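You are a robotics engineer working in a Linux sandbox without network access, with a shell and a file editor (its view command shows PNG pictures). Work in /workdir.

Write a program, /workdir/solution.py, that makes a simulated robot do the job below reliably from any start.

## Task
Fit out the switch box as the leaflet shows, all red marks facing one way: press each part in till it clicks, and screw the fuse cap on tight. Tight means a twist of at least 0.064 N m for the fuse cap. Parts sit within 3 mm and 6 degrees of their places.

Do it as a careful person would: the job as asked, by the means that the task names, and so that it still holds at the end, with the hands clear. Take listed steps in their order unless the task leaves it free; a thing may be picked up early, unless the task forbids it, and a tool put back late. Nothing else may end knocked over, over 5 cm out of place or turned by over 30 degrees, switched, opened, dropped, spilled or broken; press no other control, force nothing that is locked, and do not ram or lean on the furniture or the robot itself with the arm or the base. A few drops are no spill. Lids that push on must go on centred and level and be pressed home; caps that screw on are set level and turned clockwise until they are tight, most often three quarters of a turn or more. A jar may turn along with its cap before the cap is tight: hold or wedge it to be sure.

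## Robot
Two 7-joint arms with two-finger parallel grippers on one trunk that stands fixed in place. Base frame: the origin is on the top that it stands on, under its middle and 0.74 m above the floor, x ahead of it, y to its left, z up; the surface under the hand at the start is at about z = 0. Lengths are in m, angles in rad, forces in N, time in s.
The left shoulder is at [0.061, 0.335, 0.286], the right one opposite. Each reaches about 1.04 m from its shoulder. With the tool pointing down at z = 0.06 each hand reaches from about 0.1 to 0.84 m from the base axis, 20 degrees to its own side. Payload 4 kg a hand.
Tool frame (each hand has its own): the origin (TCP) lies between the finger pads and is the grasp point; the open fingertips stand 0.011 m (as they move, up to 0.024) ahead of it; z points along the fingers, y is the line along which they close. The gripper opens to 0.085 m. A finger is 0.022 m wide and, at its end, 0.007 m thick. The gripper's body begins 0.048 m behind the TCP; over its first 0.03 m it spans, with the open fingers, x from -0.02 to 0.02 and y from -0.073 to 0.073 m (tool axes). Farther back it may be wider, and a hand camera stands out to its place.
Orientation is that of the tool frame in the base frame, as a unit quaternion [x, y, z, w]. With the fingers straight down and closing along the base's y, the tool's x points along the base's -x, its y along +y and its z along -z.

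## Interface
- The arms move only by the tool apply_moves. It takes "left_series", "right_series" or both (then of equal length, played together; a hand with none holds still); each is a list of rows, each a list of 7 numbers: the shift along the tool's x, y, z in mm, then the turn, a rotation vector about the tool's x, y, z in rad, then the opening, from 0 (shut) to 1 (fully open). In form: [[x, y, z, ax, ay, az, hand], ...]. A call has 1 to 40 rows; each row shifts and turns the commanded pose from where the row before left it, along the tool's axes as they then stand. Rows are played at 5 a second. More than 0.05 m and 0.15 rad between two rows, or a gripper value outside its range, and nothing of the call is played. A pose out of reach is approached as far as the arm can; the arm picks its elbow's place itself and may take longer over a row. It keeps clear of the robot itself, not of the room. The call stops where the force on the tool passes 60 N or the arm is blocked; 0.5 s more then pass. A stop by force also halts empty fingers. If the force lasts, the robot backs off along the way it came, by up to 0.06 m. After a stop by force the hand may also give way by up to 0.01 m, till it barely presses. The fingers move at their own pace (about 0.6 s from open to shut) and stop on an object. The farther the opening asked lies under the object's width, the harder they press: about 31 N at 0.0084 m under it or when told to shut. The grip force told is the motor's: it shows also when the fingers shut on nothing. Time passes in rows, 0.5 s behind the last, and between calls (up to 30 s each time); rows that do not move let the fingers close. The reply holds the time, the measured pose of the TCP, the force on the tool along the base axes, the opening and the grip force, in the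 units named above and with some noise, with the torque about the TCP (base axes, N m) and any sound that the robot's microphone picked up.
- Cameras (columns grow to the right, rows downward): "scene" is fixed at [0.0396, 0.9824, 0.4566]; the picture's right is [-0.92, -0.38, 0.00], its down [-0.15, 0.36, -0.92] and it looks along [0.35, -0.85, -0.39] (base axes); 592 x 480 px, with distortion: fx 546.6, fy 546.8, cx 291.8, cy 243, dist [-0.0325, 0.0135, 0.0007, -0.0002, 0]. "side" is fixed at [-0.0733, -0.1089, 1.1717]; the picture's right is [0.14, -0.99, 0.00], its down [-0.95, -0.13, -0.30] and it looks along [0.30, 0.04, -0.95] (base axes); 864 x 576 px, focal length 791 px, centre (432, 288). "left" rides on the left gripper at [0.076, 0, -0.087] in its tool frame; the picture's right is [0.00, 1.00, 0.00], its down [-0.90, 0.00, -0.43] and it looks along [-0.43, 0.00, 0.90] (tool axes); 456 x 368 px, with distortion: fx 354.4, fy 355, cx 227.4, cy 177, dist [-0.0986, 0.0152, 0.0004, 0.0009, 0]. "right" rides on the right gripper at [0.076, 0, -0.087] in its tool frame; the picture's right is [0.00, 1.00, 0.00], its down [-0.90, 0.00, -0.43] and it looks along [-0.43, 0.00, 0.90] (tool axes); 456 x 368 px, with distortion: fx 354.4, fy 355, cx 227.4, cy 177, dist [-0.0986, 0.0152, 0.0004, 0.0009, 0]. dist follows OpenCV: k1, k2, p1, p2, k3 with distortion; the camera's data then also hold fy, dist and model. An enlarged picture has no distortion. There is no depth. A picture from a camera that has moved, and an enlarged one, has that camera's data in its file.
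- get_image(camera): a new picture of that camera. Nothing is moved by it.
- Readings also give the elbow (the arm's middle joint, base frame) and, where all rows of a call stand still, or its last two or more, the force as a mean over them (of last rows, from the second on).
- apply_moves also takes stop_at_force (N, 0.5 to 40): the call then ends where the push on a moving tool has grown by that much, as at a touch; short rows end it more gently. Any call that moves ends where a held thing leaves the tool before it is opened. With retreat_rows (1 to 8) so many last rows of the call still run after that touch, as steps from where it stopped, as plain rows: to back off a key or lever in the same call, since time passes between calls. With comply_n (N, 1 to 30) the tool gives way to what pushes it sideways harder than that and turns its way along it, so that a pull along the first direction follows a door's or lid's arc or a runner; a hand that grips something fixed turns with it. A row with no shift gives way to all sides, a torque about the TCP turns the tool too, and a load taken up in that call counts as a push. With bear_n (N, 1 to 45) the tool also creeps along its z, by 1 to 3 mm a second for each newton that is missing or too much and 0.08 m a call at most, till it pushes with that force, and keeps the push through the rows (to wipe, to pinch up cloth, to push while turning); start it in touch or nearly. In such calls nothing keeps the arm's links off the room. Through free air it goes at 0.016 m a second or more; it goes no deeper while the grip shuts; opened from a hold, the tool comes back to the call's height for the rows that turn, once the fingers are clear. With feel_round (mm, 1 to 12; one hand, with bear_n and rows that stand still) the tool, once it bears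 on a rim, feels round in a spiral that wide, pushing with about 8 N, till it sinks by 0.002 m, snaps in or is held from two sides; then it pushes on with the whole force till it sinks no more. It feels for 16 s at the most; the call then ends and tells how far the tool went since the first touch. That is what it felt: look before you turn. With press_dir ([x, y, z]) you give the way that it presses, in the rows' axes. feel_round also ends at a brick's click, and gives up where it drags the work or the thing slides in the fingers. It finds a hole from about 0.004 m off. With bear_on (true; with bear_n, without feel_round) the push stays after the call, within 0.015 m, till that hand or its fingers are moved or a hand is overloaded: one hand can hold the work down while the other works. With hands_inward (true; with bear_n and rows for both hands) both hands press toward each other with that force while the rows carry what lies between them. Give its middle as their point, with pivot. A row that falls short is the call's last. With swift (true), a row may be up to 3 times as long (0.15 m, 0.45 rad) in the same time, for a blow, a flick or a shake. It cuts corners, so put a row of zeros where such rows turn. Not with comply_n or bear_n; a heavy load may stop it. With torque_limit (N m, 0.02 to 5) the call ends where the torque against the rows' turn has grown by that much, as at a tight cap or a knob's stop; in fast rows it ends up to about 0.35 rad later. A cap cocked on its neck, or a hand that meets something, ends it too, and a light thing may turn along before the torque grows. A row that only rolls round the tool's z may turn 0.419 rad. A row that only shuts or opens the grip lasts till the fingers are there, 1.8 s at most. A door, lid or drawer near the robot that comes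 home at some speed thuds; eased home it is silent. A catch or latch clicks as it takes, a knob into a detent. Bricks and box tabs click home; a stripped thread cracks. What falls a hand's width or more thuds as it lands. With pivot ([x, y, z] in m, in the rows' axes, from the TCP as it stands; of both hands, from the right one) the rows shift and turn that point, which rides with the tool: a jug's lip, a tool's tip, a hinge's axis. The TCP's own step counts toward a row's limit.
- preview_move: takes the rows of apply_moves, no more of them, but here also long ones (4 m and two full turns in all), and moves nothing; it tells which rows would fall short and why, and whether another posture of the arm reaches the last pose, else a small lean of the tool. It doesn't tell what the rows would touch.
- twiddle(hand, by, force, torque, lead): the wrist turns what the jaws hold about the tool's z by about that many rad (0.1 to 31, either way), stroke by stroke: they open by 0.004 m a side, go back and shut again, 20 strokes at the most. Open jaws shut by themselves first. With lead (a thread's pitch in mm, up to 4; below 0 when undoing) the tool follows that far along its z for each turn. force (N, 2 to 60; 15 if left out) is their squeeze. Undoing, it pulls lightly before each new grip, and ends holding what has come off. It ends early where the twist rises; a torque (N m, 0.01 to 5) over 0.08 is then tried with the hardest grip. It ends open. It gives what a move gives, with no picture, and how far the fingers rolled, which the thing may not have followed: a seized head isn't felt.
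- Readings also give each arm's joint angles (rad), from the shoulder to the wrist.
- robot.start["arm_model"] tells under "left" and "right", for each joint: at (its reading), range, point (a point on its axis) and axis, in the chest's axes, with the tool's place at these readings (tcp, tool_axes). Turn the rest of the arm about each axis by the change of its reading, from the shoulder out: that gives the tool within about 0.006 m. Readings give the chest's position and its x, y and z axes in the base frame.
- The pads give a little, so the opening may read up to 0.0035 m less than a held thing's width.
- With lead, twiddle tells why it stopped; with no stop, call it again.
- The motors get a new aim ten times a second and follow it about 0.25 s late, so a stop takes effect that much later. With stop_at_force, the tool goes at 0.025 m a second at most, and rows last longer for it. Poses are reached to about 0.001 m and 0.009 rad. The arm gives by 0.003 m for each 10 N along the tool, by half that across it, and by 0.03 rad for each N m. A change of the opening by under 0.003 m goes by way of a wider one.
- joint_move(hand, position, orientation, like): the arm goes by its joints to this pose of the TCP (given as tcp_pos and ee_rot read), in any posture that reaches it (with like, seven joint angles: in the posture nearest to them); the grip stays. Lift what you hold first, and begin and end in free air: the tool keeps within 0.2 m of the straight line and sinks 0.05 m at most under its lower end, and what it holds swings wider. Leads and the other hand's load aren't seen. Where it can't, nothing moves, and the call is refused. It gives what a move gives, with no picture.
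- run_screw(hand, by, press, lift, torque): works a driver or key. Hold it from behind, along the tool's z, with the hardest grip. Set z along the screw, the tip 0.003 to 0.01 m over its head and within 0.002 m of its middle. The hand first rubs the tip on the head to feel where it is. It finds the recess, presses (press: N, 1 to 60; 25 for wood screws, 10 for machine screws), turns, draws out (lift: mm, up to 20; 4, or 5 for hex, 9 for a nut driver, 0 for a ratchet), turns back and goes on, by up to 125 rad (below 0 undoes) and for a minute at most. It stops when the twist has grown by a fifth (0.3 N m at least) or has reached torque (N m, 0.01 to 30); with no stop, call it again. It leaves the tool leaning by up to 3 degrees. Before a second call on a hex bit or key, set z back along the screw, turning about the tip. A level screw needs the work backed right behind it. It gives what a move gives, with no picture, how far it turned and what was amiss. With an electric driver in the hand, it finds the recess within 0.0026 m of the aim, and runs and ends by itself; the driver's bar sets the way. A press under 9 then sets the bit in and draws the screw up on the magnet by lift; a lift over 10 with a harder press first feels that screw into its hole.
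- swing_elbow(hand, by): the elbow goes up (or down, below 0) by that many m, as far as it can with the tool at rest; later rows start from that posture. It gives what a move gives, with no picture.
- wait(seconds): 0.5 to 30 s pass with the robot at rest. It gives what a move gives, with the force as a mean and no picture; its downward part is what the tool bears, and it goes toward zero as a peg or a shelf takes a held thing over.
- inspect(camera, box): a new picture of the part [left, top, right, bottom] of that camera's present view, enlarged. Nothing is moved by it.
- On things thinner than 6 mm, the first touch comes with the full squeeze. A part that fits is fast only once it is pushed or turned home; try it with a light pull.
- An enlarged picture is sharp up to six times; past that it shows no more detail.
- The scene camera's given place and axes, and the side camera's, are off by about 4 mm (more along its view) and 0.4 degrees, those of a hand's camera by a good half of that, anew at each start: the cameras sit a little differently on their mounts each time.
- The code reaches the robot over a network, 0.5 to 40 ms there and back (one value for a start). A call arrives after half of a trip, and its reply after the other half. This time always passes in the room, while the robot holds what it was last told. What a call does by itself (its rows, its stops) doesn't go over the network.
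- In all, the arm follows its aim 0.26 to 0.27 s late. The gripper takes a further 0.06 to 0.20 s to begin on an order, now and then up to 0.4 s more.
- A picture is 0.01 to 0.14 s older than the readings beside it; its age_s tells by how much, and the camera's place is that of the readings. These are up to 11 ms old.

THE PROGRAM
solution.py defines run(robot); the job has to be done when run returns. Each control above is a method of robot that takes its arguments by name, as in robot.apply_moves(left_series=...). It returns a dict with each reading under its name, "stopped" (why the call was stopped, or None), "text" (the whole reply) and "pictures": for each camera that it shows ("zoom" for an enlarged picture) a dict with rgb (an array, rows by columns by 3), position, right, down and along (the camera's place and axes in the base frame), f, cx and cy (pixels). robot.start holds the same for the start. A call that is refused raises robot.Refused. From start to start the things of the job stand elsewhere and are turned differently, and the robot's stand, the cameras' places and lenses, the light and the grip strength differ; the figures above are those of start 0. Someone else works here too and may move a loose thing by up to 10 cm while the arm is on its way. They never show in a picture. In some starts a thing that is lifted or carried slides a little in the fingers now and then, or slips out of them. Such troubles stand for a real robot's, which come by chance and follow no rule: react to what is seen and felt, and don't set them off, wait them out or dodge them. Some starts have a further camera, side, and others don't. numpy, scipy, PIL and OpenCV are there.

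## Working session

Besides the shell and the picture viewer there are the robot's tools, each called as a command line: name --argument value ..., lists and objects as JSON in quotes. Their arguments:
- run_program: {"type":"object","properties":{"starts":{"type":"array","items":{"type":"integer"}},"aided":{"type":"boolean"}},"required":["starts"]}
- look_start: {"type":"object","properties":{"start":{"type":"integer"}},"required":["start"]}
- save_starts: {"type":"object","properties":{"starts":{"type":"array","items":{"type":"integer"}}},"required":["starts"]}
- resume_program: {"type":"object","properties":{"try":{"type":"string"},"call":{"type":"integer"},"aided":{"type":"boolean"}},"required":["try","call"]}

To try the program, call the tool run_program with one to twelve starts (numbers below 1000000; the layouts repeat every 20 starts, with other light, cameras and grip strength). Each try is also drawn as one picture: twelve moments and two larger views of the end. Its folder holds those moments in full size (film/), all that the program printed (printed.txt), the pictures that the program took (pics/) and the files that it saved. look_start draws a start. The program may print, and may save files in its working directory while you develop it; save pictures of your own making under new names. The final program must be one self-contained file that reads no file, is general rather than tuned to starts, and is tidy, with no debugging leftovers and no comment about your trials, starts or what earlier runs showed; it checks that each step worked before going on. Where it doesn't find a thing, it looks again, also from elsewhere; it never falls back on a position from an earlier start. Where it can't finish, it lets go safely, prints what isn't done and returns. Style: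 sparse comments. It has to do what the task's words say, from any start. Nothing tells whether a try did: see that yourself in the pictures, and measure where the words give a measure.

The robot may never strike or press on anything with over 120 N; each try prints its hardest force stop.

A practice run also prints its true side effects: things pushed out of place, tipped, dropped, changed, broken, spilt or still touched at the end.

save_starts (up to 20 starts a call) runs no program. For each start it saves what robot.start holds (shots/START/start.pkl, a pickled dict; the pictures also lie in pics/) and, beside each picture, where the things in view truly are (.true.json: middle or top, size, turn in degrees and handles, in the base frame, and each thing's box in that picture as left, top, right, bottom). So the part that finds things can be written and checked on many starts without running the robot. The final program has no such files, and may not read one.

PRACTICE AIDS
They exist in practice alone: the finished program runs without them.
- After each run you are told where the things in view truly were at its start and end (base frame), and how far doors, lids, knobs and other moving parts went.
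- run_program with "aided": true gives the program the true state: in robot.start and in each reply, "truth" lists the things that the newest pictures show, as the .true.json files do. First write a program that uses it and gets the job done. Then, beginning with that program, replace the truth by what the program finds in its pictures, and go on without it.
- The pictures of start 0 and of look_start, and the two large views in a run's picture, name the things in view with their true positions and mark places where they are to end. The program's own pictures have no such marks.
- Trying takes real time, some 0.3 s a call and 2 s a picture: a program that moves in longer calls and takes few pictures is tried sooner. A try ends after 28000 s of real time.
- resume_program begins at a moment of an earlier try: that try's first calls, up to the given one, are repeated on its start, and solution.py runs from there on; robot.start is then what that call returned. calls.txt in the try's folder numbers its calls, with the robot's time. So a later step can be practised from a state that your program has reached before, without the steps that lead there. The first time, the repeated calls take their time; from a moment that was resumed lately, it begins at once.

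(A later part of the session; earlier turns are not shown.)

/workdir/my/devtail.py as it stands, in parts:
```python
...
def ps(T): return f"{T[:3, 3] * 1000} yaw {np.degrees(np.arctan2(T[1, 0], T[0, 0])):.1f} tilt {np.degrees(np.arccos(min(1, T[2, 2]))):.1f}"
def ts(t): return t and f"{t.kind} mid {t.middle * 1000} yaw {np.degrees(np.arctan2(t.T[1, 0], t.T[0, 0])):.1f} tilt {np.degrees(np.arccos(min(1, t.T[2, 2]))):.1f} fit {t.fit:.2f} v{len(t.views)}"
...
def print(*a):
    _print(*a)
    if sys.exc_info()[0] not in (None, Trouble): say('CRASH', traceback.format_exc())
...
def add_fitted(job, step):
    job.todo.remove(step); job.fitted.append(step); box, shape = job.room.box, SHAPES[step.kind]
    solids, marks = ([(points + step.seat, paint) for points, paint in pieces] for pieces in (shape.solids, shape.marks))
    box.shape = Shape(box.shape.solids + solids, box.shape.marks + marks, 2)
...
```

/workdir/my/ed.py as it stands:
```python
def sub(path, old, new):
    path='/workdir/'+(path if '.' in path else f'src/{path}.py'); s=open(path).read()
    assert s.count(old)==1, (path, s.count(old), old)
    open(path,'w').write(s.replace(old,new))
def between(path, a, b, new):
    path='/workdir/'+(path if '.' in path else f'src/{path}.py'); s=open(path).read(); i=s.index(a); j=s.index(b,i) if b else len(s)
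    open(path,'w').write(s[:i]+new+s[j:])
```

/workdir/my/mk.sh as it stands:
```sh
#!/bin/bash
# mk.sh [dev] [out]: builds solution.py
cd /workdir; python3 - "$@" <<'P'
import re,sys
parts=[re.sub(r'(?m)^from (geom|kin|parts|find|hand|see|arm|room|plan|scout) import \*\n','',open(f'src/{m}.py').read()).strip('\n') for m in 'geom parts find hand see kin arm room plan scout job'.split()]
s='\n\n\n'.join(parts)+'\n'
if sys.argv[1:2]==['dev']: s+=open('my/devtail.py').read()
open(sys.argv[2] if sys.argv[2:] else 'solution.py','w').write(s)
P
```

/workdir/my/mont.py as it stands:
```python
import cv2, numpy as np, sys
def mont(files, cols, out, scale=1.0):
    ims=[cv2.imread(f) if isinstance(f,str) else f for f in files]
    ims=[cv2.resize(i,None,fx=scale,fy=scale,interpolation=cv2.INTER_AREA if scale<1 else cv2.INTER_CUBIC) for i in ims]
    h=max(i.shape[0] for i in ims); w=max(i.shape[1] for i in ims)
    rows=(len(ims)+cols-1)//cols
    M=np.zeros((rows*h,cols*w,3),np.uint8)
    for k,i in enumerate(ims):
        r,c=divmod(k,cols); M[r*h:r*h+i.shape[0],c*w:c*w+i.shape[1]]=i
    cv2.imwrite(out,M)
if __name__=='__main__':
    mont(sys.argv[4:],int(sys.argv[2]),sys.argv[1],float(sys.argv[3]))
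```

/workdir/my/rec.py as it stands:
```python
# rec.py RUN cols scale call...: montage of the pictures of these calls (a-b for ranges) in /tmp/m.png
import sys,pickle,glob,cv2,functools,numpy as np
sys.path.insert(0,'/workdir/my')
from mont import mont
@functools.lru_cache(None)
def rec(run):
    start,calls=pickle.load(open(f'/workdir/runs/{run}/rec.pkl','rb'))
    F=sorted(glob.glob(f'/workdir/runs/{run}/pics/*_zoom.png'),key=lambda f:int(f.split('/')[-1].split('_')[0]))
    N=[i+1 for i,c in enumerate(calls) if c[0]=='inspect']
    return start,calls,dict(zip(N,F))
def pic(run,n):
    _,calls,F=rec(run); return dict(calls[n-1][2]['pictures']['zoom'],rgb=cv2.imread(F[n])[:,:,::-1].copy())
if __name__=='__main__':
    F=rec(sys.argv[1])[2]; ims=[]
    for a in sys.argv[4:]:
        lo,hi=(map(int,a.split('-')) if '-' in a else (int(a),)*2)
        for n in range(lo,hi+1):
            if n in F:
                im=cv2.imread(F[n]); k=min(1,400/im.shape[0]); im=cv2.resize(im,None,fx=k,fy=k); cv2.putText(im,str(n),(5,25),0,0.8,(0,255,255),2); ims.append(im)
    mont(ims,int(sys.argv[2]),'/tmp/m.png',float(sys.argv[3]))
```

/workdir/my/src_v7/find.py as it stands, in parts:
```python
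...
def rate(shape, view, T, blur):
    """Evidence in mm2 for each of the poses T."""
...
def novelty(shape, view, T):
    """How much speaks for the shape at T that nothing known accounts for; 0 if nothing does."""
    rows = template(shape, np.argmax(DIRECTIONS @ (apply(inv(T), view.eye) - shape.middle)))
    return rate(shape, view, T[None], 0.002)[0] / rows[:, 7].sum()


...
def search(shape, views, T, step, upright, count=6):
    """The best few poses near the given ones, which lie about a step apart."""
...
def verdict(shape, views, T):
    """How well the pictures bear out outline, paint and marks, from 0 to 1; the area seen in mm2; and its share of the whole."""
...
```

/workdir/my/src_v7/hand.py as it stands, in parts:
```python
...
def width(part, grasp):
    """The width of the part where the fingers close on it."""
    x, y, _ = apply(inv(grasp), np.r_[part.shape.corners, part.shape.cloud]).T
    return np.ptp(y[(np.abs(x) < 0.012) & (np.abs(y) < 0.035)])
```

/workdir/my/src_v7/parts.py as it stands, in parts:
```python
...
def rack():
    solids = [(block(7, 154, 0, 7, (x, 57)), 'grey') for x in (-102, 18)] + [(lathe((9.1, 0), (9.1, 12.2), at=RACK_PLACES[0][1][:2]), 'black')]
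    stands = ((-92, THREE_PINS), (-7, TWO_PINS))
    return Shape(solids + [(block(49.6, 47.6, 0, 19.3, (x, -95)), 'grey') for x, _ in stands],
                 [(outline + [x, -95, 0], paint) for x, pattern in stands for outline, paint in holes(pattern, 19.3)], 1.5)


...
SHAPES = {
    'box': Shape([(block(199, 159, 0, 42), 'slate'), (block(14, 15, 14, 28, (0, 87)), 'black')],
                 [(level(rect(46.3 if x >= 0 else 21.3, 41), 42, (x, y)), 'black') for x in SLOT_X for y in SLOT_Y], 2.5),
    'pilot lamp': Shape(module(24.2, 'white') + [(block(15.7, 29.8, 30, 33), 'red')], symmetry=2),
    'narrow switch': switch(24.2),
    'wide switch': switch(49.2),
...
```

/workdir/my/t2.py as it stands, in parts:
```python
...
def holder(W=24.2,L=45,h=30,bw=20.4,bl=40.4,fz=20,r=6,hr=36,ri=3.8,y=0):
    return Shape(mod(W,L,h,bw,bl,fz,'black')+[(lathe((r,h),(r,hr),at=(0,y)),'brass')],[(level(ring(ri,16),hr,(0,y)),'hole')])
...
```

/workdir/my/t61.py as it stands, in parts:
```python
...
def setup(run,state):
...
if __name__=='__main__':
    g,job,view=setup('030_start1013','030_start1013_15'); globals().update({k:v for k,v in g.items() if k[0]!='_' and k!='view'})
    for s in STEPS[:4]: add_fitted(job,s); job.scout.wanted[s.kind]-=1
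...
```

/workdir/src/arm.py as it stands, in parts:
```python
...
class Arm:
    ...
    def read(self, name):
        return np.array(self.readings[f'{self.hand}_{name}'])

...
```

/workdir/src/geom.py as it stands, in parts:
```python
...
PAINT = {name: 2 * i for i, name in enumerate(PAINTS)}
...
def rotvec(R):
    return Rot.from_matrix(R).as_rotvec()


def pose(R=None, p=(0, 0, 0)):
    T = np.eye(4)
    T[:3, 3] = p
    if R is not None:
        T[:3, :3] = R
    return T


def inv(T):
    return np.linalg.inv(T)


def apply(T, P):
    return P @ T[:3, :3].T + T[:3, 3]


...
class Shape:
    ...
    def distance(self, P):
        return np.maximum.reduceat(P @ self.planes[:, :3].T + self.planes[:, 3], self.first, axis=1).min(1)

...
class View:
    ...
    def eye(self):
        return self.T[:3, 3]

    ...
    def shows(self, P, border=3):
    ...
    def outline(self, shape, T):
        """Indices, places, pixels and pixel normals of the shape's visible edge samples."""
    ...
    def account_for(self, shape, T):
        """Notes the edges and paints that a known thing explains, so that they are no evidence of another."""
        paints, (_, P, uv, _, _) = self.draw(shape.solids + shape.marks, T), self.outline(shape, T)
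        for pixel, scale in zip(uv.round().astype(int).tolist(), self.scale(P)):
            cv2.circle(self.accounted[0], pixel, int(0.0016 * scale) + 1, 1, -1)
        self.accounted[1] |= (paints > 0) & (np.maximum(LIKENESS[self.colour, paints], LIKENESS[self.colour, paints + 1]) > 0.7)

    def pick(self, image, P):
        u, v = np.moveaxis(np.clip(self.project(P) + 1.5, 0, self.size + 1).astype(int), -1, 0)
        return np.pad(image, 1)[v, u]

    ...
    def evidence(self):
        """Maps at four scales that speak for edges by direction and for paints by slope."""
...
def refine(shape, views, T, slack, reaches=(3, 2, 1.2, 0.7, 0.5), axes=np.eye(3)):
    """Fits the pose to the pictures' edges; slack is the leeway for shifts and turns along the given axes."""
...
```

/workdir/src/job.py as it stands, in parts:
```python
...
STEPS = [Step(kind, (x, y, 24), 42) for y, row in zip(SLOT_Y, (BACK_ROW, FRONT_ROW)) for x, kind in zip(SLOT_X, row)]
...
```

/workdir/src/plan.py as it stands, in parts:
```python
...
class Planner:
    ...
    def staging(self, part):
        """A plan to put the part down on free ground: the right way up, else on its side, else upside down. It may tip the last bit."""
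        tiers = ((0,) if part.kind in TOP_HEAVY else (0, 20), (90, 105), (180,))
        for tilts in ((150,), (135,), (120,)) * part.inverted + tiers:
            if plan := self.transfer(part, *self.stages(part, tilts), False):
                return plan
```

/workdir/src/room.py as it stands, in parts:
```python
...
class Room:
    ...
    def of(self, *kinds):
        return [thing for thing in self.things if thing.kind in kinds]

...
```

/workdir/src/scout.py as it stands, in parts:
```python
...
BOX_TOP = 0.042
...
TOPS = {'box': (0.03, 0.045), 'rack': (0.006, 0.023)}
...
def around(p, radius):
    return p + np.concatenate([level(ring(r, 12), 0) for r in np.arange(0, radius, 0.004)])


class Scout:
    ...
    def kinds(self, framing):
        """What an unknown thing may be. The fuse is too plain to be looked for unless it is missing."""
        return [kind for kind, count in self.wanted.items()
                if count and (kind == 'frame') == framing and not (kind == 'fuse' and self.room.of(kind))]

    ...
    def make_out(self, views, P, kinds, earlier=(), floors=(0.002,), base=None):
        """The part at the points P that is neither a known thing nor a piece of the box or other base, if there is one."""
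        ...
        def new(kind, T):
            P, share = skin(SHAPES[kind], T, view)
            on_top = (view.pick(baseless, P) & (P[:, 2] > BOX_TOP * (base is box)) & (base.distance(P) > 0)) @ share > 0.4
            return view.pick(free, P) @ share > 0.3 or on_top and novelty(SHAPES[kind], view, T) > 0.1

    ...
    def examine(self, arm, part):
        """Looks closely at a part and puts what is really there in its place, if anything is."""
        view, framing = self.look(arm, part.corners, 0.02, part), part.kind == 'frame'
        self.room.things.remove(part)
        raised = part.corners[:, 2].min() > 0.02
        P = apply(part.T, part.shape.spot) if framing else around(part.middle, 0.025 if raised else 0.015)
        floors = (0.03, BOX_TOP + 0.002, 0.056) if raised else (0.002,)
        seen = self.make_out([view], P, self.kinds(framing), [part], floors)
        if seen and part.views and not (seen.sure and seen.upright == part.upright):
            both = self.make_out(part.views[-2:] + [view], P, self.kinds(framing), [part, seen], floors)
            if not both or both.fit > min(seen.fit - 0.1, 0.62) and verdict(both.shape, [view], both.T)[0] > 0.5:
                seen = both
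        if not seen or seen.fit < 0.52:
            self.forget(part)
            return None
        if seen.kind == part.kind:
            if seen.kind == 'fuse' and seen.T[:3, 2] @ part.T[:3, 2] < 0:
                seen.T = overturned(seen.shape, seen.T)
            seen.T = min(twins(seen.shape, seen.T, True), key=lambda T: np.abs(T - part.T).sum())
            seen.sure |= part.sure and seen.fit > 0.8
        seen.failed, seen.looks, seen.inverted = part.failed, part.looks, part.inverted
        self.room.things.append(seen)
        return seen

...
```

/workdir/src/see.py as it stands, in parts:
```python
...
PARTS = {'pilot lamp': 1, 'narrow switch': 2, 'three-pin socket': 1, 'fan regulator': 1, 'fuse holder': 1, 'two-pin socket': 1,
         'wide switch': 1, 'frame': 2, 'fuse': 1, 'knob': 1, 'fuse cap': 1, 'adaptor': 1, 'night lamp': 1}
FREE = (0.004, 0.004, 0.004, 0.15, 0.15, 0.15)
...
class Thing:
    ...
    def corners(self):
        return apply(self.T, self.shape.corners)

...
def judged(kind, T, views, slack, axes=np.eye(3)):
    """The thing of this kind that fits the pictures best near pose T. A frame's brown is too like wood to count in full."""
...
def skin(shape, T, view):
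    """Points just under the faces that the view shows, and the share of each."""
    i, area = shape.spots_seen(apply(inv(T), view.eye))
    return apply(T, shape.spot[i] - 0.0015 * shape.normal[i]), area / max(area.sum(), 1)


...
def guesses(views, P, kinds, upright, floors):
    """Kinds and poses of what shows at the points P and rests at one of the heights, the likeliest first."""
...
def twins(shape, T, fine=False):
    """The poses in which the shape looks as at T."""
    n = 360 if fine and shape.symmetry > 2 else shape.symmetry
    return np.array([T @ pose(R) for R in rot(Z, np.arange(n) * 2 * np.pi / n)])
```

```bash
cd /workdir; export OMP_NUM_THREADS=1 OPENBLAS_NUM_THREADS=1; sed -i "s|if k\[0\]!='_' and k!='view'|if k[0]!='_' and k not in('view','print')|" my/t61.py; python3 my/t61.py
```

```text
260 1 None 1.9s
260 2 None 1.6s
260 3 None 1.7s
277 1 None 1.7s
277 2 None 3.2s
277 3 None 3.0s
377 1 None 1.8s
377 2 None 3.1s
377 3 None 4.3s
435 1 None 1.6s
435 2 None 3.1s
435 3 None 4.2s
519 1 fuse holder mid [277.7 -35.4  48.6] yaw 17.5 tilt 148.2 fit 0.41 v1 1.8s
519 2 None 3.2s
519 3 None 4.9s
582 1 None 1.6s
582 2 None 3.3s
582 3 None 4.7s
676 1 None 1.6s
676 2 None 3.2s
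676 3 None 4.8s
1136 1 None 1.8s
1136 2 None 3.1s
1136 3 None 4.4s
1476 1 fuse holder mid [434.2  46.4  60. ] yaw 174.3 tilt 0.0 fit 0.63 v1 1.7s
1476 2 None 2.9s
1476 3 None 4.4s
1491 1 fuse holder mid [342.   -9.5  51.4] yaw 95.7 tilt 131.0 fit 0.74 v1 1.7s
1491 2 fuse holder mid [447.   36.5  51.4] yaw -3.0 tilt 17.5 fit 0.56 v2 3.1s
1491 3 None 4.3s
1621 1 None 1.8s
1621 2 None 3.0s
1621 3 None 4.4s
1687 1 None 1.6s
1687 2 None 2.9s
1687 3 None 4.4s
```

```bash
cd /workdir; export OMP_NUM_THREADS=1 OPENBLAS_NUM_THREADS=1; cat > my/t62.py <<'P'
from t61 import *
g,job,view=setup('030_start1013','030_start1013_15'); globals().update({k:v for k,v in g.items() if k[0]!='_' and k not in('view','print')})
for s in STEPS[:4]: add_fitted(job,s); job.scout.wanted[s.kind]-=1
room=job.room; box=base=room.box; room.things=[t for t in room.things if t.kind not in PARTS]
views=[]
for n in (260,277,377,435,519,582,676,1136,1476,1491):
    v=view(n-1,box); box.T=refine(box.shape,[v],box.T,(0.003,0.003,1e-4,1e-4,1e-4,0.01)); views.append(view(n))
x, y, _ = np.ogrid[tuple(slice(low, high, 0.003) for low, high in np.sort(base.shape.corners, axis=0)[[0, -1]].T)]
P = apply(base.T, np.dstack(np.broadcast_arrays(x, y, TOPS[base.kind][-1])).reshape(-1, 3))
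r=job.scout.make_out(views[-1:],P,['fuse holder'],(),TOPS['box'],box); sh=r.shape
T=refine(sh,views,r.T,FREE,(4,3,2,1.2,0.7)); t=judged(r.kind,T,views,FREE); print(ts(t), t.corners[:,2].min())
ims=[]
for i,v in enumerate(views):
    G=guesses([v],P,['fuse holder'],False,TOPS['box']); p,share=skin(sh,t.T,v)
    print(i,'true rate %.0f %.0f nov %.2f fit %.2f top %.2f'%(rate(sh,v,t.T[None],0.005)[0],rate(sh,v,t.T[None],0.002)[0],novelty(sh,v,t.T),judged(r.kind,t.T,[v],FREE).fit,((p[:,2]>BOX_TOP)&(box.distance(p)>0))@share),[(int(rate(sh,v,T[None],0.002)[0]),tuple((apply(inv(box.T)@T,sh.middle)*1000).round().astype(int).tolist())) for _,T in G[:4]])
    im=np.uint8(np.clip(v.rgb*1.6,0,255))[:,:,::-1].copy()
    for u in v.outline(sh,t.T)[2].round().astype(int): im[u[1],u[0]]=(0,255,0)
    e=v.evidence()[0][1:-1,1:-1]
    if i in(1,2,3): ims+= [im,cv2.cvtColor(e[...,:8].max(2),cv2.COLOR_GRAY2BGR),cv2.cvtColor(e[...,8+PAINT['black']],cv2.COLOR_GRAY2BGR)]
from mont import mont
mont(ims,3,'/tmp/m.png',1.0)
P
cd my; python3 t62.py
```

```text
Traceback (most recent call last):
  File "/workdir/my/t62.py", line 11, in <module>
    T=refine(sh,views,r.T,FREE,(4,3,2,1.2,0.7)); t=judged(r.kind,T,views,FREE); print(ts(t), t.corners[:,2].min())
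                                                   ~~~~~~^^^^^^^^^^^^^^^^^^^^^
  File "/tmp/dev_5121.py", line 2024, in judged
    r = _judged(*a, **k); STASH.setdefault('judged', []).append(r); STASH['judged'] = STASH['judged'][-10:]; return r
  File "/tmp/dev_5121.py", line 697, in judged
    thing = Thing(kind, T, fit * min(1, 0.4 + 0.7 * share), views)
  File "/tmp/dev_5121.py", line 660, in __init__
    self.sure = fit > (0.9, 0.78 if self.standing else 1, 0.68, 0.63)[len(views)]
                      ~~~~~~~~~~~~~~~~~~~~~~~~~~~~~~~~~~~~~~~~~~~~~~~^^^^^^^^^^^^
IndexError: tuple index out of range
```

View /tmp/m.png

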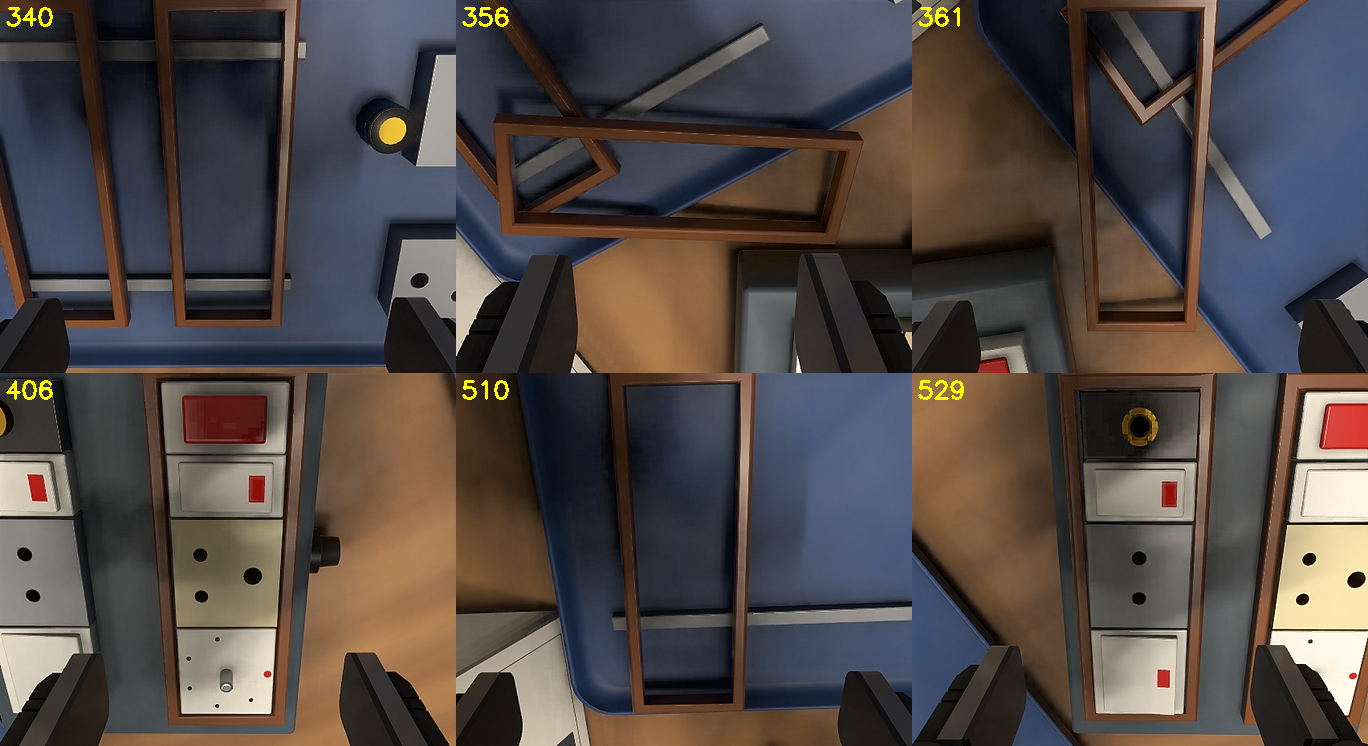

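```bash
cd /workdir/my; export OMP_NUM_THREADS=1 OPENBLAS_NUM_THREADS=1; sed -i 's|t=judged(r.kind,T,views,FREE)|t=judged(r.kind,T,views[-3:],FREE); t.T=T|' t62.py; python3 t62.py
```

```text
fuse holder mid [342.5  -8.7  50.9] yaw 95.7 tilt 127.6 fit 0.66 v3 0.023904657030116135
0 true rate 134 -237 nov -0.07 fit 0.45 top 0.93 [(49, (-2, -44, 47)), (22, (-1, -39, 55)), (12, (-2, -44, 44)), (3, (10, -35, 72))]
1 true rate 329 -197 nov -0.08 fit 0.64 top 0.96 [(179, (9, -43, 59)), (121, (4, -39, 67)), (119, (-43, -42, 53)), (58, (9, -43, 54))]
2 true rate 675 -5 nov -0.00 fit 0.74 top 0.97 [(152, (-1, -43, 50)), (143, (41, -41, 45)), (130, (-4, -50, 85)), (124, (0, -43, 51))]
3 true rate 614 -72 nov -0.03 fit 0.72 top 0.97 [(95, (4, -31, 50)), (84, (-8, -38, 41)), (69, (4, -43, 48)), (66, (-5, -37, 51))]
4 true rate 386 -256 nov -0.09 fit 0.67 top 0.95 [(56, (-9, -38, 41)), (33, (-7, -38, 45)), (24, (10, -41, 55)), (11, (16, -47, 59))]
5 true rate 563 94 nov 0.04 fit 0.69 top 0.99 [(232, (-1, -38, 31)), (194, (-42, -44, 54)), (131, (34, -47, 63)), (115, (7, -47, 64))]
6 true rate 263 -311 nov -0.11 fit 0.64 top 0.94 [(-45, (2, -42, 51)), (-55, (-9, -39, 53)), (-71, (1, -31, 72)), (-92, (3, -39, 61))]
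7 true rate 531 -63 nov -0.03 fit 0.71 top 0.99 [(272, (3, -45, 48)), (232, (1, -43, 59)), (227, (6, -48, 66)), (216, (3, -45, 52))]
8 true rate 279 -49 nov -0.02 fit 0.64 top 0.95 [(832, (108, -54, 91)), (751, (100, -77, 58)), (775, (101, -60, 63)), (778, (103, -73, 58))]
9 true rate 701 200 nov 0.07 fit 0.70 top 0.97 [(318, (96, -39, 48)), (307, (-3, -40, 51)), (194, (-2, -43, 43)), (164, (-4, -45, 48))]
```

View /tmp/m.png

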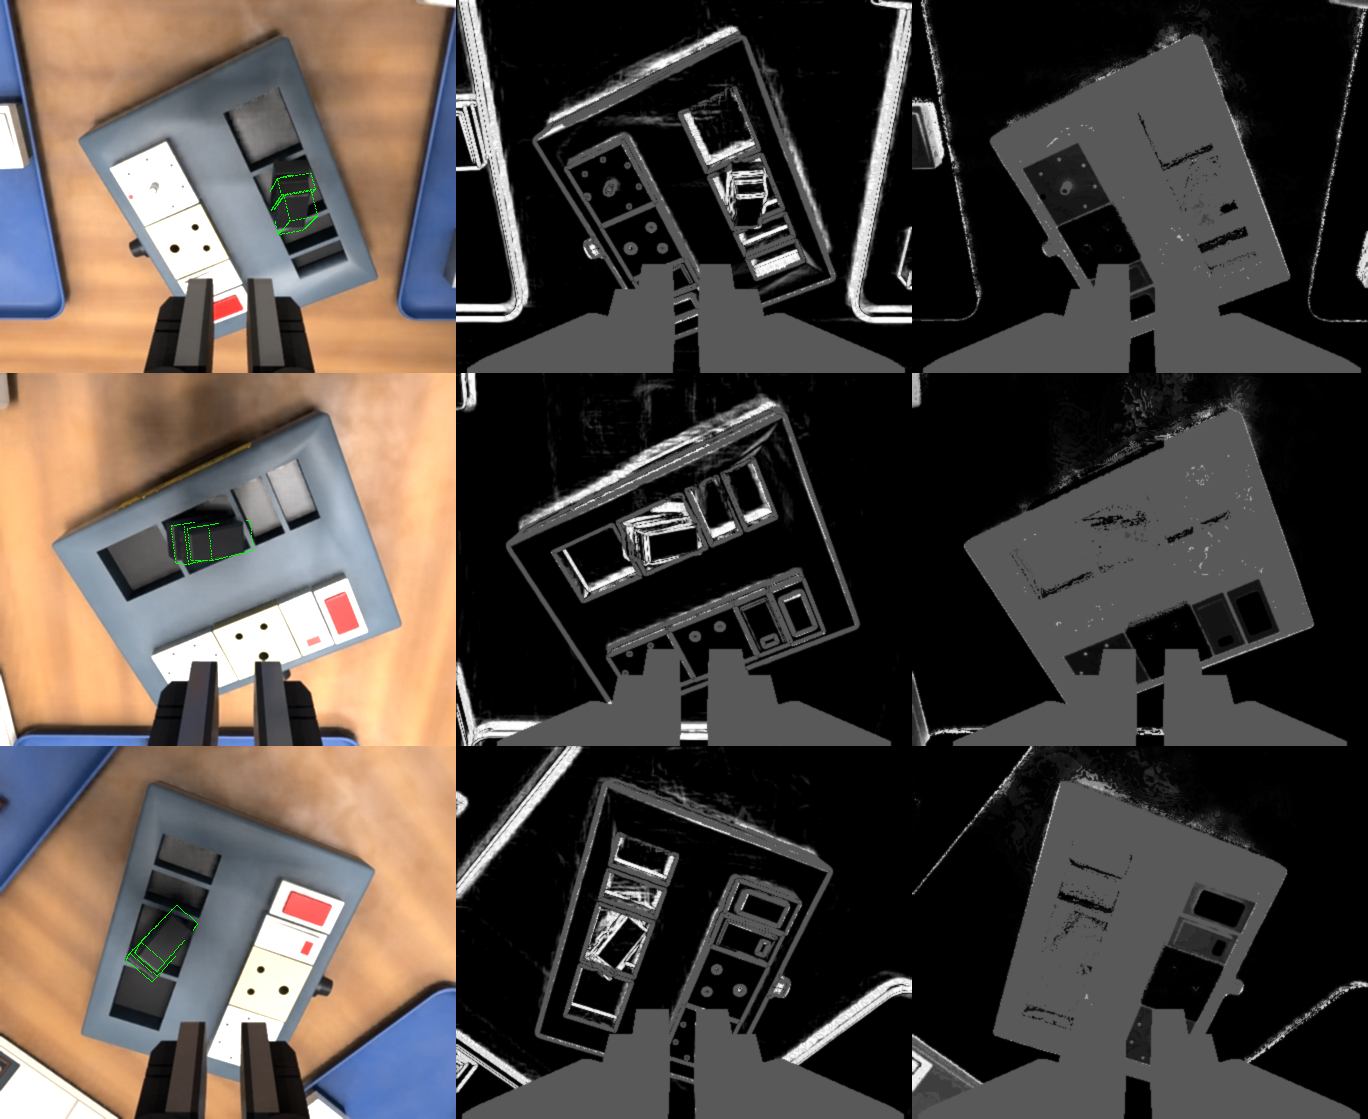

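```bash
cd /workdir/my; export OMP_NUM_THREADS=1 OPENBLAS_NUM_THREADS=1; cat > t63.py <<'P'
from t61 import *
g,job,view=setup('030_start1013','030_start1013_15'); globals().update({k:v for k,v in g.items() if k[0]!='_' and k not in('view','print')})
for s in STEPS[:4]: add_fitted(job,s); job.scout.wanted[s.kind]-=1
room=job.room; box=base=room.box; room.things=[t for t in room.things if t.kind not in PARTS]
views=[]; sh=SHAPES['fuse holder']
for n in (260,277,377,435,519,582,676,1136,1476,1491):
    v=view(n-1,box); box.T=refine(box.shape,[v],box.T,(0.003,0.003,1e-4,1e-4,1e-4,0.01)); views.append(view(n))
c=np.array([0.347,-0.009,0.044])
print([x for x in RC.rec('030_start1013')[1][276][2]['truth'] if 'holder' in x['name']])
V=views[1:5]
Rs=Rot.random(6000,random_state=0).as_matrix(); T=np.array([pose(r,c-r@sh.middle) for r in Rs])
T,s=search(sh,V,T,0.004,False,12); T=[refine(sh,views,t,FREE) for t in T]; f=[verdict(sh,views,t)[0] for t in T]; print(np.round(f,2),s)
t=Thing('fuse holder',T[np.argmax(f)]); print(ts(t),t.corners[:,2].min()); np.save('/tmp/holder.npy',t.T)
for i,v in enumerate(views):
    print(i,'true rate %.0f %.0f nov %.2f fit %.2f'%(rate(sh,v,t.T[None],0.005)[0],rate(sh,v,t.T[None],0.002)[0],novelty(sh,v,t.T),judged(t.kind,t.T,[v],FREE).fit),end=' | ')
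    for k in (1,2,3):
        G=guesses(views[max(i-k+1,0):i+1],around(c+[0.005,0.005,0],0.015),['fuse holder'],False,TOPS['box'])
        J=[judged(t.kind,T,views[max(i-k+1,0):i+1],FREE) for _,T in G]; b=max(J,key=lambda j:j.worth)
        print('%.2f %.0fmm %.0fdeg'%(b.fit,1000*np.linalg.norm(b.middle-t.middle),np.degrees(min(np.linalg.norm(rotvec(x[:3,:3].T@t.T[:3,:3])) for x in twins(sh,b.T)))),end='; ')
    print()
P
python3 t63.py
```

```text
[{'name': 'fuse holder module', 'centre': [0.347, -0.008, 0.044], 'size': [0.024, 0.045, 0.036], 'yaw': 93.0, 'tilt': 149, 'foot_top_z': [0.017, 0.072]}]
[0.7 0.7 0.7 0.7 0.7 0.6 0.6 0.6 0.6 0.6 0.6 0.6] [ 535.7  183.3  151.4    3.5 -273.7 -309.2 -348.4 -372.9 -517.3 -544.4 -554.3 -841.3]
fuse holder mid [347.7  -8.2  45. ] yaw -88.6 tilt 150.3 fit 1.00 v0 0.023302701659441573
0 true rate 464 -80 nov -0.02 fit 0.60 | 0.53 16mm 20deg; 0.53 16mm 20deg; 0.53 16mm 20deg; 
1 true rate 699 163 nov 0.06 fit 0.77 | 0.81 16mm 6deg; 0.63 2mm 3deg; 0.63 2mm 3deg; 
2 true rate 774 127 nov 0.04 fit 0.82 | 0.81 2mm 5deg; 0.78 1mm 5deg; 0.71 1mm 2deg; 
3 true rate 836 95 nov 0.03 fit 0.85 | 0.80 18mm 16deg; 0.85 9mm 5deg; 0.79 1mm 3deg; 
4 true rate 639 133 nov 0.05 fit 0.81 | 0.78 6mm 6deg; 0.74 3mm 4deg; 0.80 1mm 2deg; 
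5 true rate 548 205 nov 0.09 fit 0.77 | 0.73 15mm 3deg; 0.82 1mm 5deg; 0.77 1mm 3deg; 
6 true rate 689 66 nov 0.02 fit 0.80 | 0.68 6mm 12deg; 0.80 1mm 4deg; 0.80 1mm 3deg; 
7 true rate 523 -39 nov -0.02 fit 0.66 | 0.78 8mm 19deg; 0.74 7mm 36deg; 0.68 7mm 36deg; 
8 true rate 515 80 nov 0.03 fit 0.66 | 0.70 20mm 15deg; 0.71 6mm 18deg; 0.71 5mm 3deg; 
9 true rate 727 27 nov 0.01 fit 0.69 | 0.84 6mm 17deg; 0.73 2mm 13deg; 0.79 2mm 8deg; 
```

```bash
cd /workdir/my; export OMP_NUM_THREADS=1 OPENBLAS_NUM_THREADS=1; cat > e3.py <<'P'
from ed import *
sub('scout', "on_top and novelty(SHAPES[kind], view, T) > 0.1", "on_top and sum(novelty(SHAPES[kind], v, T) for v in views) > 0")
sub('scout', '''        if seen and part.views and not (seen.sure and seen.upright == part.upright):
            both = self.make_out(part.views[-2:] + [view], P, self.kinds(framing), [part, seen], floors)
            if not both or both.fit > min(seen.fit - 0.1, 0.62) and verdict(both.shape, [view], both.T)[0] > 0.5:
''', '''        if part.views and (raised if not seen else not seen.sure or seen.upright != part.upright):
            both = self.make_out(part.views[-2:] + [view], P, self.kinds(framing), [part, seen or part], floors)
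            if not both or both.fit > min((seen or both).fit - 0.1, 0.62) and verdict(both.shape, [view], both.T)[0] > 0.5:
''')
P
python3 e3.py; sed -i 's/for k in (1,2,3):/for k in (1,3):/' t61.py; python3 t61.py > /tmp/a.txt &
cat > t64.py <<'P'
from t61 import *
import re
run='030_start1007'
g,job,view=setup(run,'030_start1007_4'); globals().update({k:v for k,v in g.items() if k[0]!='_' and k not in('view','print')})
room=job.room; box=room.box; rack=room.of('rack')[0]; room.things=[t for t in room.things if t.kind!='knob']
L=open(f'/workdir/runs/{run}/log.txt').read().split('DROP knob')[1]
N=[int(m) for m in re.findall(r'\n *(\d+) +[\d.]+ box ',L)][:6]
def top(base):
    x, y, _ = np.ogrid[tuple(slice(low, high, 0.003) for low, high in np.sort(base.shape.corners, axis=0)[[0, -1]].T)]
    return apply(base.T, np.dstack(np.broadcast_arrays(x, y, TOPS[base.kind][-1])).reshape(-1, 3))
views=[]
for n in N:
    views.append(view(n+1))
    for kind in ('knob','fuse cap','fuse'):
        print(n,kind,[ts(job.scout.make_out(views[-k:],top(box),[kind],(),TOPS['box'],box)) for k in (1,3)],flush=True)
P
python3 t64.py; wait; cat /tmp/a.txt
```

```text
260 1 None 2.1s
260 3 None 2.1s
277 1 fuse holder mid [353.5  -9.8  46.1] yaw 95.0 tilt 135.3 fit 0.75 v1 1.9s
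277 3 None 3.7s
377 1 fuse holder mid [347.9  -9.   46.3] yaw 89.6 tilt 146.2 fit 0.81 v1 2.2s
377 3 fuse holder mid [347.4  -8.5  44. ] yaw 92.2 tilt 149.4 fit 0.71 v3 5.0s
435 1 fuse holder mid [348.1  -9.3  44.1] yaw 92.7 tilt 153.4 fit 0.82 v1 1.8s
435 3 fuse holder mid [347.4  -8.5  44.1] yaw 91.1 tilt 150.2 fit 0.79 v3 4.9s
519 1 fuse holder mid [348.7  -5.2  58.5] yaw 90.7 tilt 156.8 fit 0.78 v1 1.7s
519 3 fuse holder mid [346.1  -8.8  44.4] yaw 91.1 tilt 149.1 fit 0.78 v3 4.8s
582 1 fuse holder mid [343.   -5.4  31.5] yaw 93.4 tilt 152.3 fit 0.73 v1 1.9s
582 3 fuse holder mid [346.7  -8.8  44.5] yaw 92.3 tilt 147.7 fit 0.77 v3 4.8s
676 1 None 1.6s
676 3 fuse holder mid [346.6  -8.8  44.4] yaw 92.1 tilt 148.0 fit 0.80 v3 4.7s
1136 1 fuse holder mid [340.4 -11.1  46.7] yaw 95.8 tilt 165.9 fit 0.78 v1 1.8s
1136 3 fuse holder mid [349.2 -11.8  58.5] yaw 95.7 tilt 151.6 fit 0.64 v3 4.7s
1476 1 fuse holder mid [434.2  46.4  60. ] yaw 174.3 tilt 0.0 fit 0.63 v1 1.8s
1476 3 fuse holder mid [346.8  -9.9  40.6] yaw 93.0 tilt 151.9 fit 0.71 v3 4.6s
1491 1 fuse holder mid [343.3 -10.7  42.3] yaw 98.0 tilt 159.6 fit 0.84 v1 1.9s
1491 3 fuse holder mid [348.6  -9.8  45.5] yaw 94.3 tilt 152.3 fit 0.79 v3 4.6s
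1621 1 fuse holder mid [348.    1.9  60.6] yaw 98.7 tilt 150.7 fit 0.70 v1 1.7s
1621 3 fuse holder mid [345.7  -9.8  43.8] yaw 93.1 tilt 156.6 fit 0.78 v3 5.1s
1687 1 fuse holder mid [347.9 -10.   49.4] yaw 95.5 tilt 155.5 fit 0.81 v1 2.0s
1687 3 fuse holder mid [347.4  -9.2  44. ] yaw -85.3 tilt 152.6 fit 0.84 v3 4.8sTraceback (most recent call last):
  File "/workdir/my/t64.py", line 6, in <module>
    L=open(f'/workdir/runs/{run}/log.txt').read().split('DROP knob')[1]
      ~~~~^^^^^^^^^^^^^^^^^^^^^^^^^^^^^^^^
FileNotFoundError: [Errno 2] No such file or directory: '/workdir/runs/<function run at 0x7f7837f26160>/log.txt'
```

```bash
cd /workdir/my; export OMP_NUM_THREADS=1 OPENBLAS_NUM_THREADS=1; sed -i "s/^run='030_start1007'/RUN='030_start1007'/; s/setup(run,/setup(RUN,/; s/{run}/{RUN}/" t64.py; cat >> t64.py <<'P'
views=[]
for n in sorted(RC.rec(RUN)[2]):
    if n>596 and len(views)<8:
        v=view(n)
        if v.shows(rack.corners).mean()>0.8 and v.eye[2]>0.25:
            v.account_for(rack.shape,rack.T); views.append(v)
            print(n,'rack',[ts(job.scout.make_out(views[-k:],top(rack),['knob'],(),TOPS['rack'],rack)) for k in (1,3)],flush=True)
P
python3 t64.py
```

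```text
633 knob ['knob mid [450.6 183.6  41. ] yaw -78.1 tilt 101.3 fit 0.60 v1', 'knob mid [450.6 183.6  41. ] yaw -78.1 tilt 101.3 fit 0.60 v1']
633 fuse cap ['fuse cap mid [475.4  75.7  61.9] yaw 12.7 tilt 87.8 fit 0.72 v1', 'fuse cap mid [475.4  75.7  61.9] yaw 12.7 tilt 87.8 fit 0.72 v1']
633 fuse ['fuse mid [318.6  28.7  45.8] yaw 1.1 tilt 0.0 fit 0.61 v1', 'fuse mid [318.6  28.7  45.8] yaw 1.1 tilt 0.0 fit 0.61 v1']
750 knob [None, None]
750 fuse cap [None, None]
750 fuse ['fuse mid [417.8 216.6  43.5] yaw -6.6 tilt 49.7 fit 0.66 v1', None]
780 knob ['knob mid [265.5 159.2  65.8] yaw 104.1 tilt 93.5 fit 0.76 v1', None]
780 fuse cap ['fuse cap mid [438.2 140.3  62.1] yaw -12.4 tilt 53.1 fit 0.65 v1', None]
780 fuse ['fuse mid [302.6 181.   45.1] yaw -162.4 tilt 90.0 fit 0.78 v1', 'fuse mid [295.2 179.2  45. ] yaw -38.0 tilt 90.0 fit 0.73 v3']
907 knob ['knob mid [452.7 179.8  53.2] yaw -127.8 tilt 99.8 fit 0.61 v1', None]
907 fuse cap ['fuse cap mid [473.5  73.9  47.7] yaw 14.2 tilt 96.2 fit 0.65 v1', None]
907 fuse ['fuse mid [448.8  61.2  58. ] yaw -39.5 tilt 84.2 fit 0.65 v1', 'fuse mid [286.8 177.1  45. ] yaw -20.3 tilt 90.0 fit 0.71 v3']
932 knob [None, None]
932 fuse cap ['fuse cap mid [299.4  98.6  68. ] yaw -127.4 tilt 109.0 fit 0.71 v1', None]
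932 fuse ['fuse mid [446.8  60.4  45.1] yaw 9.7 tilt 90.0 fit 0.57 v1', 'fuse mid [449.   60.2  45.1] yaw -22.2 tilt 90.0 fit 0.51 v3']
1055 knob ['knob mid [436.3 132.4  76.1] yaw -158.2 tilt 78.8 fit 0.74 v1', 'knob mid [326.  105.5  56.5] yaw -157.5 tilt 82.4 fit 0.59 v3']
1055 fuse cap ['fuse cap mid [476.4  78.2  56.6] yaw -57.7 tilt 87.2 fit 0.73 v1', 'fuse cap mid [435.6 133.3  55.1] yaw 10.8 tilt 90.6 fit 0.51 v3']
1055 fuse ['fuse mid [372.7 103.   69.8] yaw 8.1 tilt 0.0 fit 0.49 v1', 'fuse mid [423.8  54.1  41.1] yaw -14.0 tilt 81.5 fit 0.65 v3']
```

```bash
cd /workdir/my; export OMP_NUM_THREADS=1 OPENBLAS_NUM_THREADS=1; cat > e4.py <<'P'
from ed import *
sub('scout', '''            return view.pick(free, P) @ share > 0.3 or on_top and sum(novelty(SHAPES[kind], v, T) for v in views) > 0
''', '''            least = 0 if kind == 'fuse holder' else 0.1  # It is as dark as the empty slots.
            return view.pick(free, P) @ share > 0.3 or on_top and np.mean([novelty(SHAPES[kind], v, T) for v in views]) > least
''')
P
python3 e4.py; sed -i 's/v.shows(rack.corners).mean()>0.8/v.shows(apply(rack.T,np.array([[-0.092,-0.095,0.02],[-0.007,-0.095,0.02]])),30).all()/; s/len(views)<8/len(views)<6/' t64.py; python3 t64.py
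```

```text
633 knob [None, None]
633 fuse cap [None, None]
633 fuse ['fuse mid [429.8  55.7  45. ] yaw 163.5 tilt 90.0 fit 0.58 v1', 'fuse mid [429.8  55.7  45. ] yaw 163.5 tilt 90.0 fit 0.58 v1']
750 knob [None, None]
750 fuse cap [None, None]
750 fuse [None, None]
780 knob [None, None]
780 fuse cap [None, None]
780 fuse ['fuse mid [302.6 181.   45.1] yaw -162.4 tilt 90.0 fit 0.78 v1', None]
907 knob [None, None]
907 fuse cap [None, None]
907 fuse ['fuse mid [448.8  61.2  58. ] yaw -39.5 tilt 84.2 fit 0.65 v1', 'fuse mid [410.8 208.7  57.8] yaw -1.7 tilt 0.0 fit 0.42 v3']
932 knob [None, None]
932 fuse cap [None, None]
932 fuse ['fuse mid [446.8  60.4  45.1] yaw 9.7 tilt 90.0 fit 0.57 v1', None]
1055 knob [None, None]
1055 fuse cap [None, None]
1055 fuse ['fuse mid [372.7 103.   69.8] yaw 8.1 tilt 0.0 fit 0.49 v1', 'fuse mid [423.8  54.1  41.1] yaw -14.0 tilt 81.5 fit 0.65 v3']
600 rack ['knob mid [250.1 -90.   15.6] yaw -88.3 tilt 164.0 fit 0.83 v1', 'knob mid [250.1 -90.   15.6] yaw -88.3 tilt 164.0 fit 0.83 v1']
761 rack ['knob mid [252.  -92.5  31.3] yaw 2.8 tilt 0.0 fit 0.89 v1', 'knob mid [251.9 -92.4  31.3] yaw 2.8 tilt 0.0 fit 0.72 v2']
766 rack ['knob mid [249.8 -92.9  31.2] yaw 2.0 tilt 0.0 fit 0.85 v1', 'knob mid [249.6 -93.4  33.6] yaw 2.1 tilt 0.0 fit 0.75 v3']
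915 rack ['knob mid [250.9 -92.5  31.2] yaw 5.4 tilt 0.0 fit 0.88 v1', 'knob mid [250.9 -92.5  31.3] yaw 5.2 tilt 0.0 fit 0.75 v3']
977 rack ['knob mid [250.3 -92.1  13.2] yaw -144.7 tilt 175.8 fit 0.90 v1', 'knob mid [250.8 -92.6  31.2] yaw 4.5 tilt 0.0 fit 0.76 v3']
991 rack ['knob mid [246.8 -88.1  14.3] yaw -76.1 tilt 170.6 fit 0.86 v1', 'knob mid [251.1 -92.6  31.2] yaw 6.4 tilt 0.0 fit 0.79 v3']
```

```bash
cd /workdir/my; export OMP_NUM_THREADS=1 OPENBLAS_NUM_THREADS=1; cat > e5.py <<'P'
from ed import *
sub('see', '''        self.sure = fit > (0.9, 0.78 if self.standing else 1, 0.68, 0.63)[len(views)]
''', '''        plain = kind == 'fuse' and not self.standing
        self.sure = fit - 0.1 * plain > (0.8, 0.78 if self.standing else 1, 0.68, 0.63)[len(views)]
''')
P
python3 e5.py; cat > t65.py <<'P'
from t61 import *
for S in ('030_start1007_7','030_start1016_7','029_start81_7'):
    g,job,view=setup(S[:-2],S); globals().update({k:v for k,v in g.items() if k[0]!='_' and k not in('view','print')})
    room=job.room
    for f in room.of('frame'):
        f.inverted=True; t0=time.time(); p=job.planner.staging(f)
        print(S,f.middle*1000, p and (p[0].hand,'lean %.0f -> %.0f'%tuple(np.degrees(np.arccos(-(T@p[1])[2,2])) for T in (f.T,p[2])),'w %.1f'%(width(f,p[1])*1000),p[1][:3,3]*1000,ps(p[2]),'cost %.1f'%p[3]),'%.0fs'%(time.time()-t0),flush=True)
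P
python3 t65.py; cd ..; my/mk.sh dev
```

```text
030_start1007_7 [ 349.7 -133.8   16. ] ('left', 'lean 45 -> 75', 'w 59.1', array([-10.3,   0. ,  18.8]), '[363.1 436.9  79.6] yaw -45.0 tilt 120.0', 'cost 5.3') 4s
030_start1007_7 [ 434.2 -134.1   16. ] ('left', 'lean 60 -> 75', 'w 59.1', array([-45.2,   0. ,  15.8]), '[362.5 437.5  68.7] yaw -45.0 tilt 135.0', 'cost 7.1') 2s
030_start1016_7 [ 386.5 -229.3   16. ] ('left', 'lean 60 -> 75', 'w 5.7', array([-33.7, -26.7,  18.6]), '[  97.5 -142.5   64.7] yaw -135.0 tilt 135.0', 'cost 6.7') 2s
030_start1016_7 [ 469.2 -231.5    9. ] ('right', 'lean 30 -> 90', 'w 59.1', array([73.5,  0. , 22.8]), '[156.9  83.1  75.6] yaw -45.0 tilt 120.0', 'cost 7.1') 1s
029_start81_7 [ 386.3 -179.9   16. ] ('right', 'lean 45 -> 75', 'w 59.1', array([-10.3,   0. ,  18.8]), '[116.9 143.1  75.6] yaw 135.0 tilt 120.0', 'cost 5.1') 4s
029_start81_7 [ 471.6 -179.9   16. ] ('right', 'lean 45 -> 90', 'w 59.1', array([-75.5,   0. ,  18.8]), '[117.5 142.5  64.7] yaw 135.0 tilt 135.0', 'cost 7.0') 2s
```

resume_program --try "030_start1007" --call 505 --aided true

```text
start 1007: the program ran to its end; ended at 1022 s after 103 calls; force stops 0; side effects: none; picture: runs/031_start1007/film.png
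truly, at the start (base frame, m): cartridge fuse middle [0.241, -0.24, 0.02], turned -90.0 degrees; switch box middle [0.368, 0.128, 0.021], turned 14.0 degrees; pilot lamp module middle [0.151, 0.204, 0.017], turned 13.0 degrees; narrow switch module middle [0.266, 0.49, 0.021], turned 0.0 degrees; three-pin socket module middle [0.487, 0.418, 0.019], turned 31.0 degrees; fan regulator module middle [0.34, 0.549, 0.025], turned 90.0 degrees; fuse holder module middle [0.652, 0.421, 0.018], turned 90.0 degrees; narrow switch module middle [0.11, 0.506, 0.017], turned 161.0 degrees; two-pin socket module middle [0.448, 0.521, 0.019], turned 53.0 degrees; wide switch module middle [0.322, 0.454, 0.021], turned 10.0 degrees; trim frame middle [0.35, -0.134, 0.016], turned -90.0 degrees; trim frame middle [0.435, -0.133, 0.016], turned -90.0 degrees; regulator knob middle [0.159, -0.229, 0.009], turned 3.0 degrees; fuse cap middle [0.568, -0.219, 0.01], turned -144.0 degrees; three-pin adaptor middle [0.111, 0.067, 0.024], turned 43.0 degrees; plug-in night lamp middle [0.158, -0.132, 0.031], turned 23.0 degrees
truly, at the end (base frame, m): switch box middle [0.368, 0.128, 0.021], turned 14.0 degrees; pilot lamp module middle [0.299, 0.146, 0.041], turned -166.0 degrees; narrow switch module middle [0.323, 0.152, 0.041], turned 15.0 degrees; three-pin socket module middle [0.36, 0.161, 0.039], turned 14.0 degrees; fan regulator module middle [0.409, 0.173, 0.045], turned 14.0 degrees; fuse holder module middle [0.319, 0.064, 0.042], turned 14.0 degrees; narrow switch module middle [0.343, 0.071, 0.041], turned 15.0 degrees; two-pin socket module middle [0.38, 0.079, 0.039], turned 14.0 degrees; wide switch module middle [0.429, 0.091, 0.041], turned 14.0 degrees; trim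 frame middle [0.36, 0.161, 0.047], turned 14.0 degrees; trim frame middle [0.38, 0.079, 0.047], turned 14.0 degrees; regulator knob middle [0.196, 0.074, 0.015], turned 0.0 degrees; fuse cap middle [0.568, -0.219, 0.01], turned -144.0 degrees; three-pin adaptor middle [0.111, 0.067, 0.024], turned 43.0 degrees; plug-in night lamp middle [0.158, -0.132, 0.031], turned 23.0 degrees; blue parts tray middle [0.336, -0.174, 0.012], turned -90.0 degrees
Trying again: the fuse slipped out of the fingers.
Trying again: the knob slipped out of the fingers.
 103 1020.2 CRASH Traceback (most recent call last):
  File "solution.py", line 2104, in run
    try: (resumed if robot.start['t'] > 1 else _run)(REC)
         ~~~~~~~~~~~~~~~~~~~~~~~~~~~~~~~~~~~~~~~~~~~^^^^^
  File "solution.py", line 2093, in resumed
    try: job.work()
         ~~~~~~~~^^
  File "solution.py", line 1950, in work
    self.persist(self.fit)
    ~~~~~~~~~~~~^^^^^^^^^^
  File "solution.py", line 1939, in persist
    if action(*arguments) is not False:
       ~~~~~~^^^^^^^^^^^^
  File "solution.py", line 2011, in g
    r = f(*a, **k)
  File "solution.py", line 2011, in g
    r = f(*a, **k)
  File "solution.py", line 1910, in fit
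    arm = self.fetch(self.todo[0])
  File "solution.py", line 1789, in fetch
    detour = None if plan and plan[3] < (7 if part.kind == 'fuse' else 3) else self.planner.staging(part)
                                                                               ~~~~~~~~~~~~~~~~~~~~^^^^^^
  File "solution.py", line 1326, in staging
    for tilts in ((150,), (135,), (120,)) * part.inverted + tiers:
                 ~~~~~~~~~~~~~~~~~~~~~~~~~^~~~~~~~~~~~~~~
TypeError: can't multiply sequence by non-int of type 'numpy.bool'

 103 1020.2 end cpu 24 rss 426 /workdir/runs/031_start1007
```

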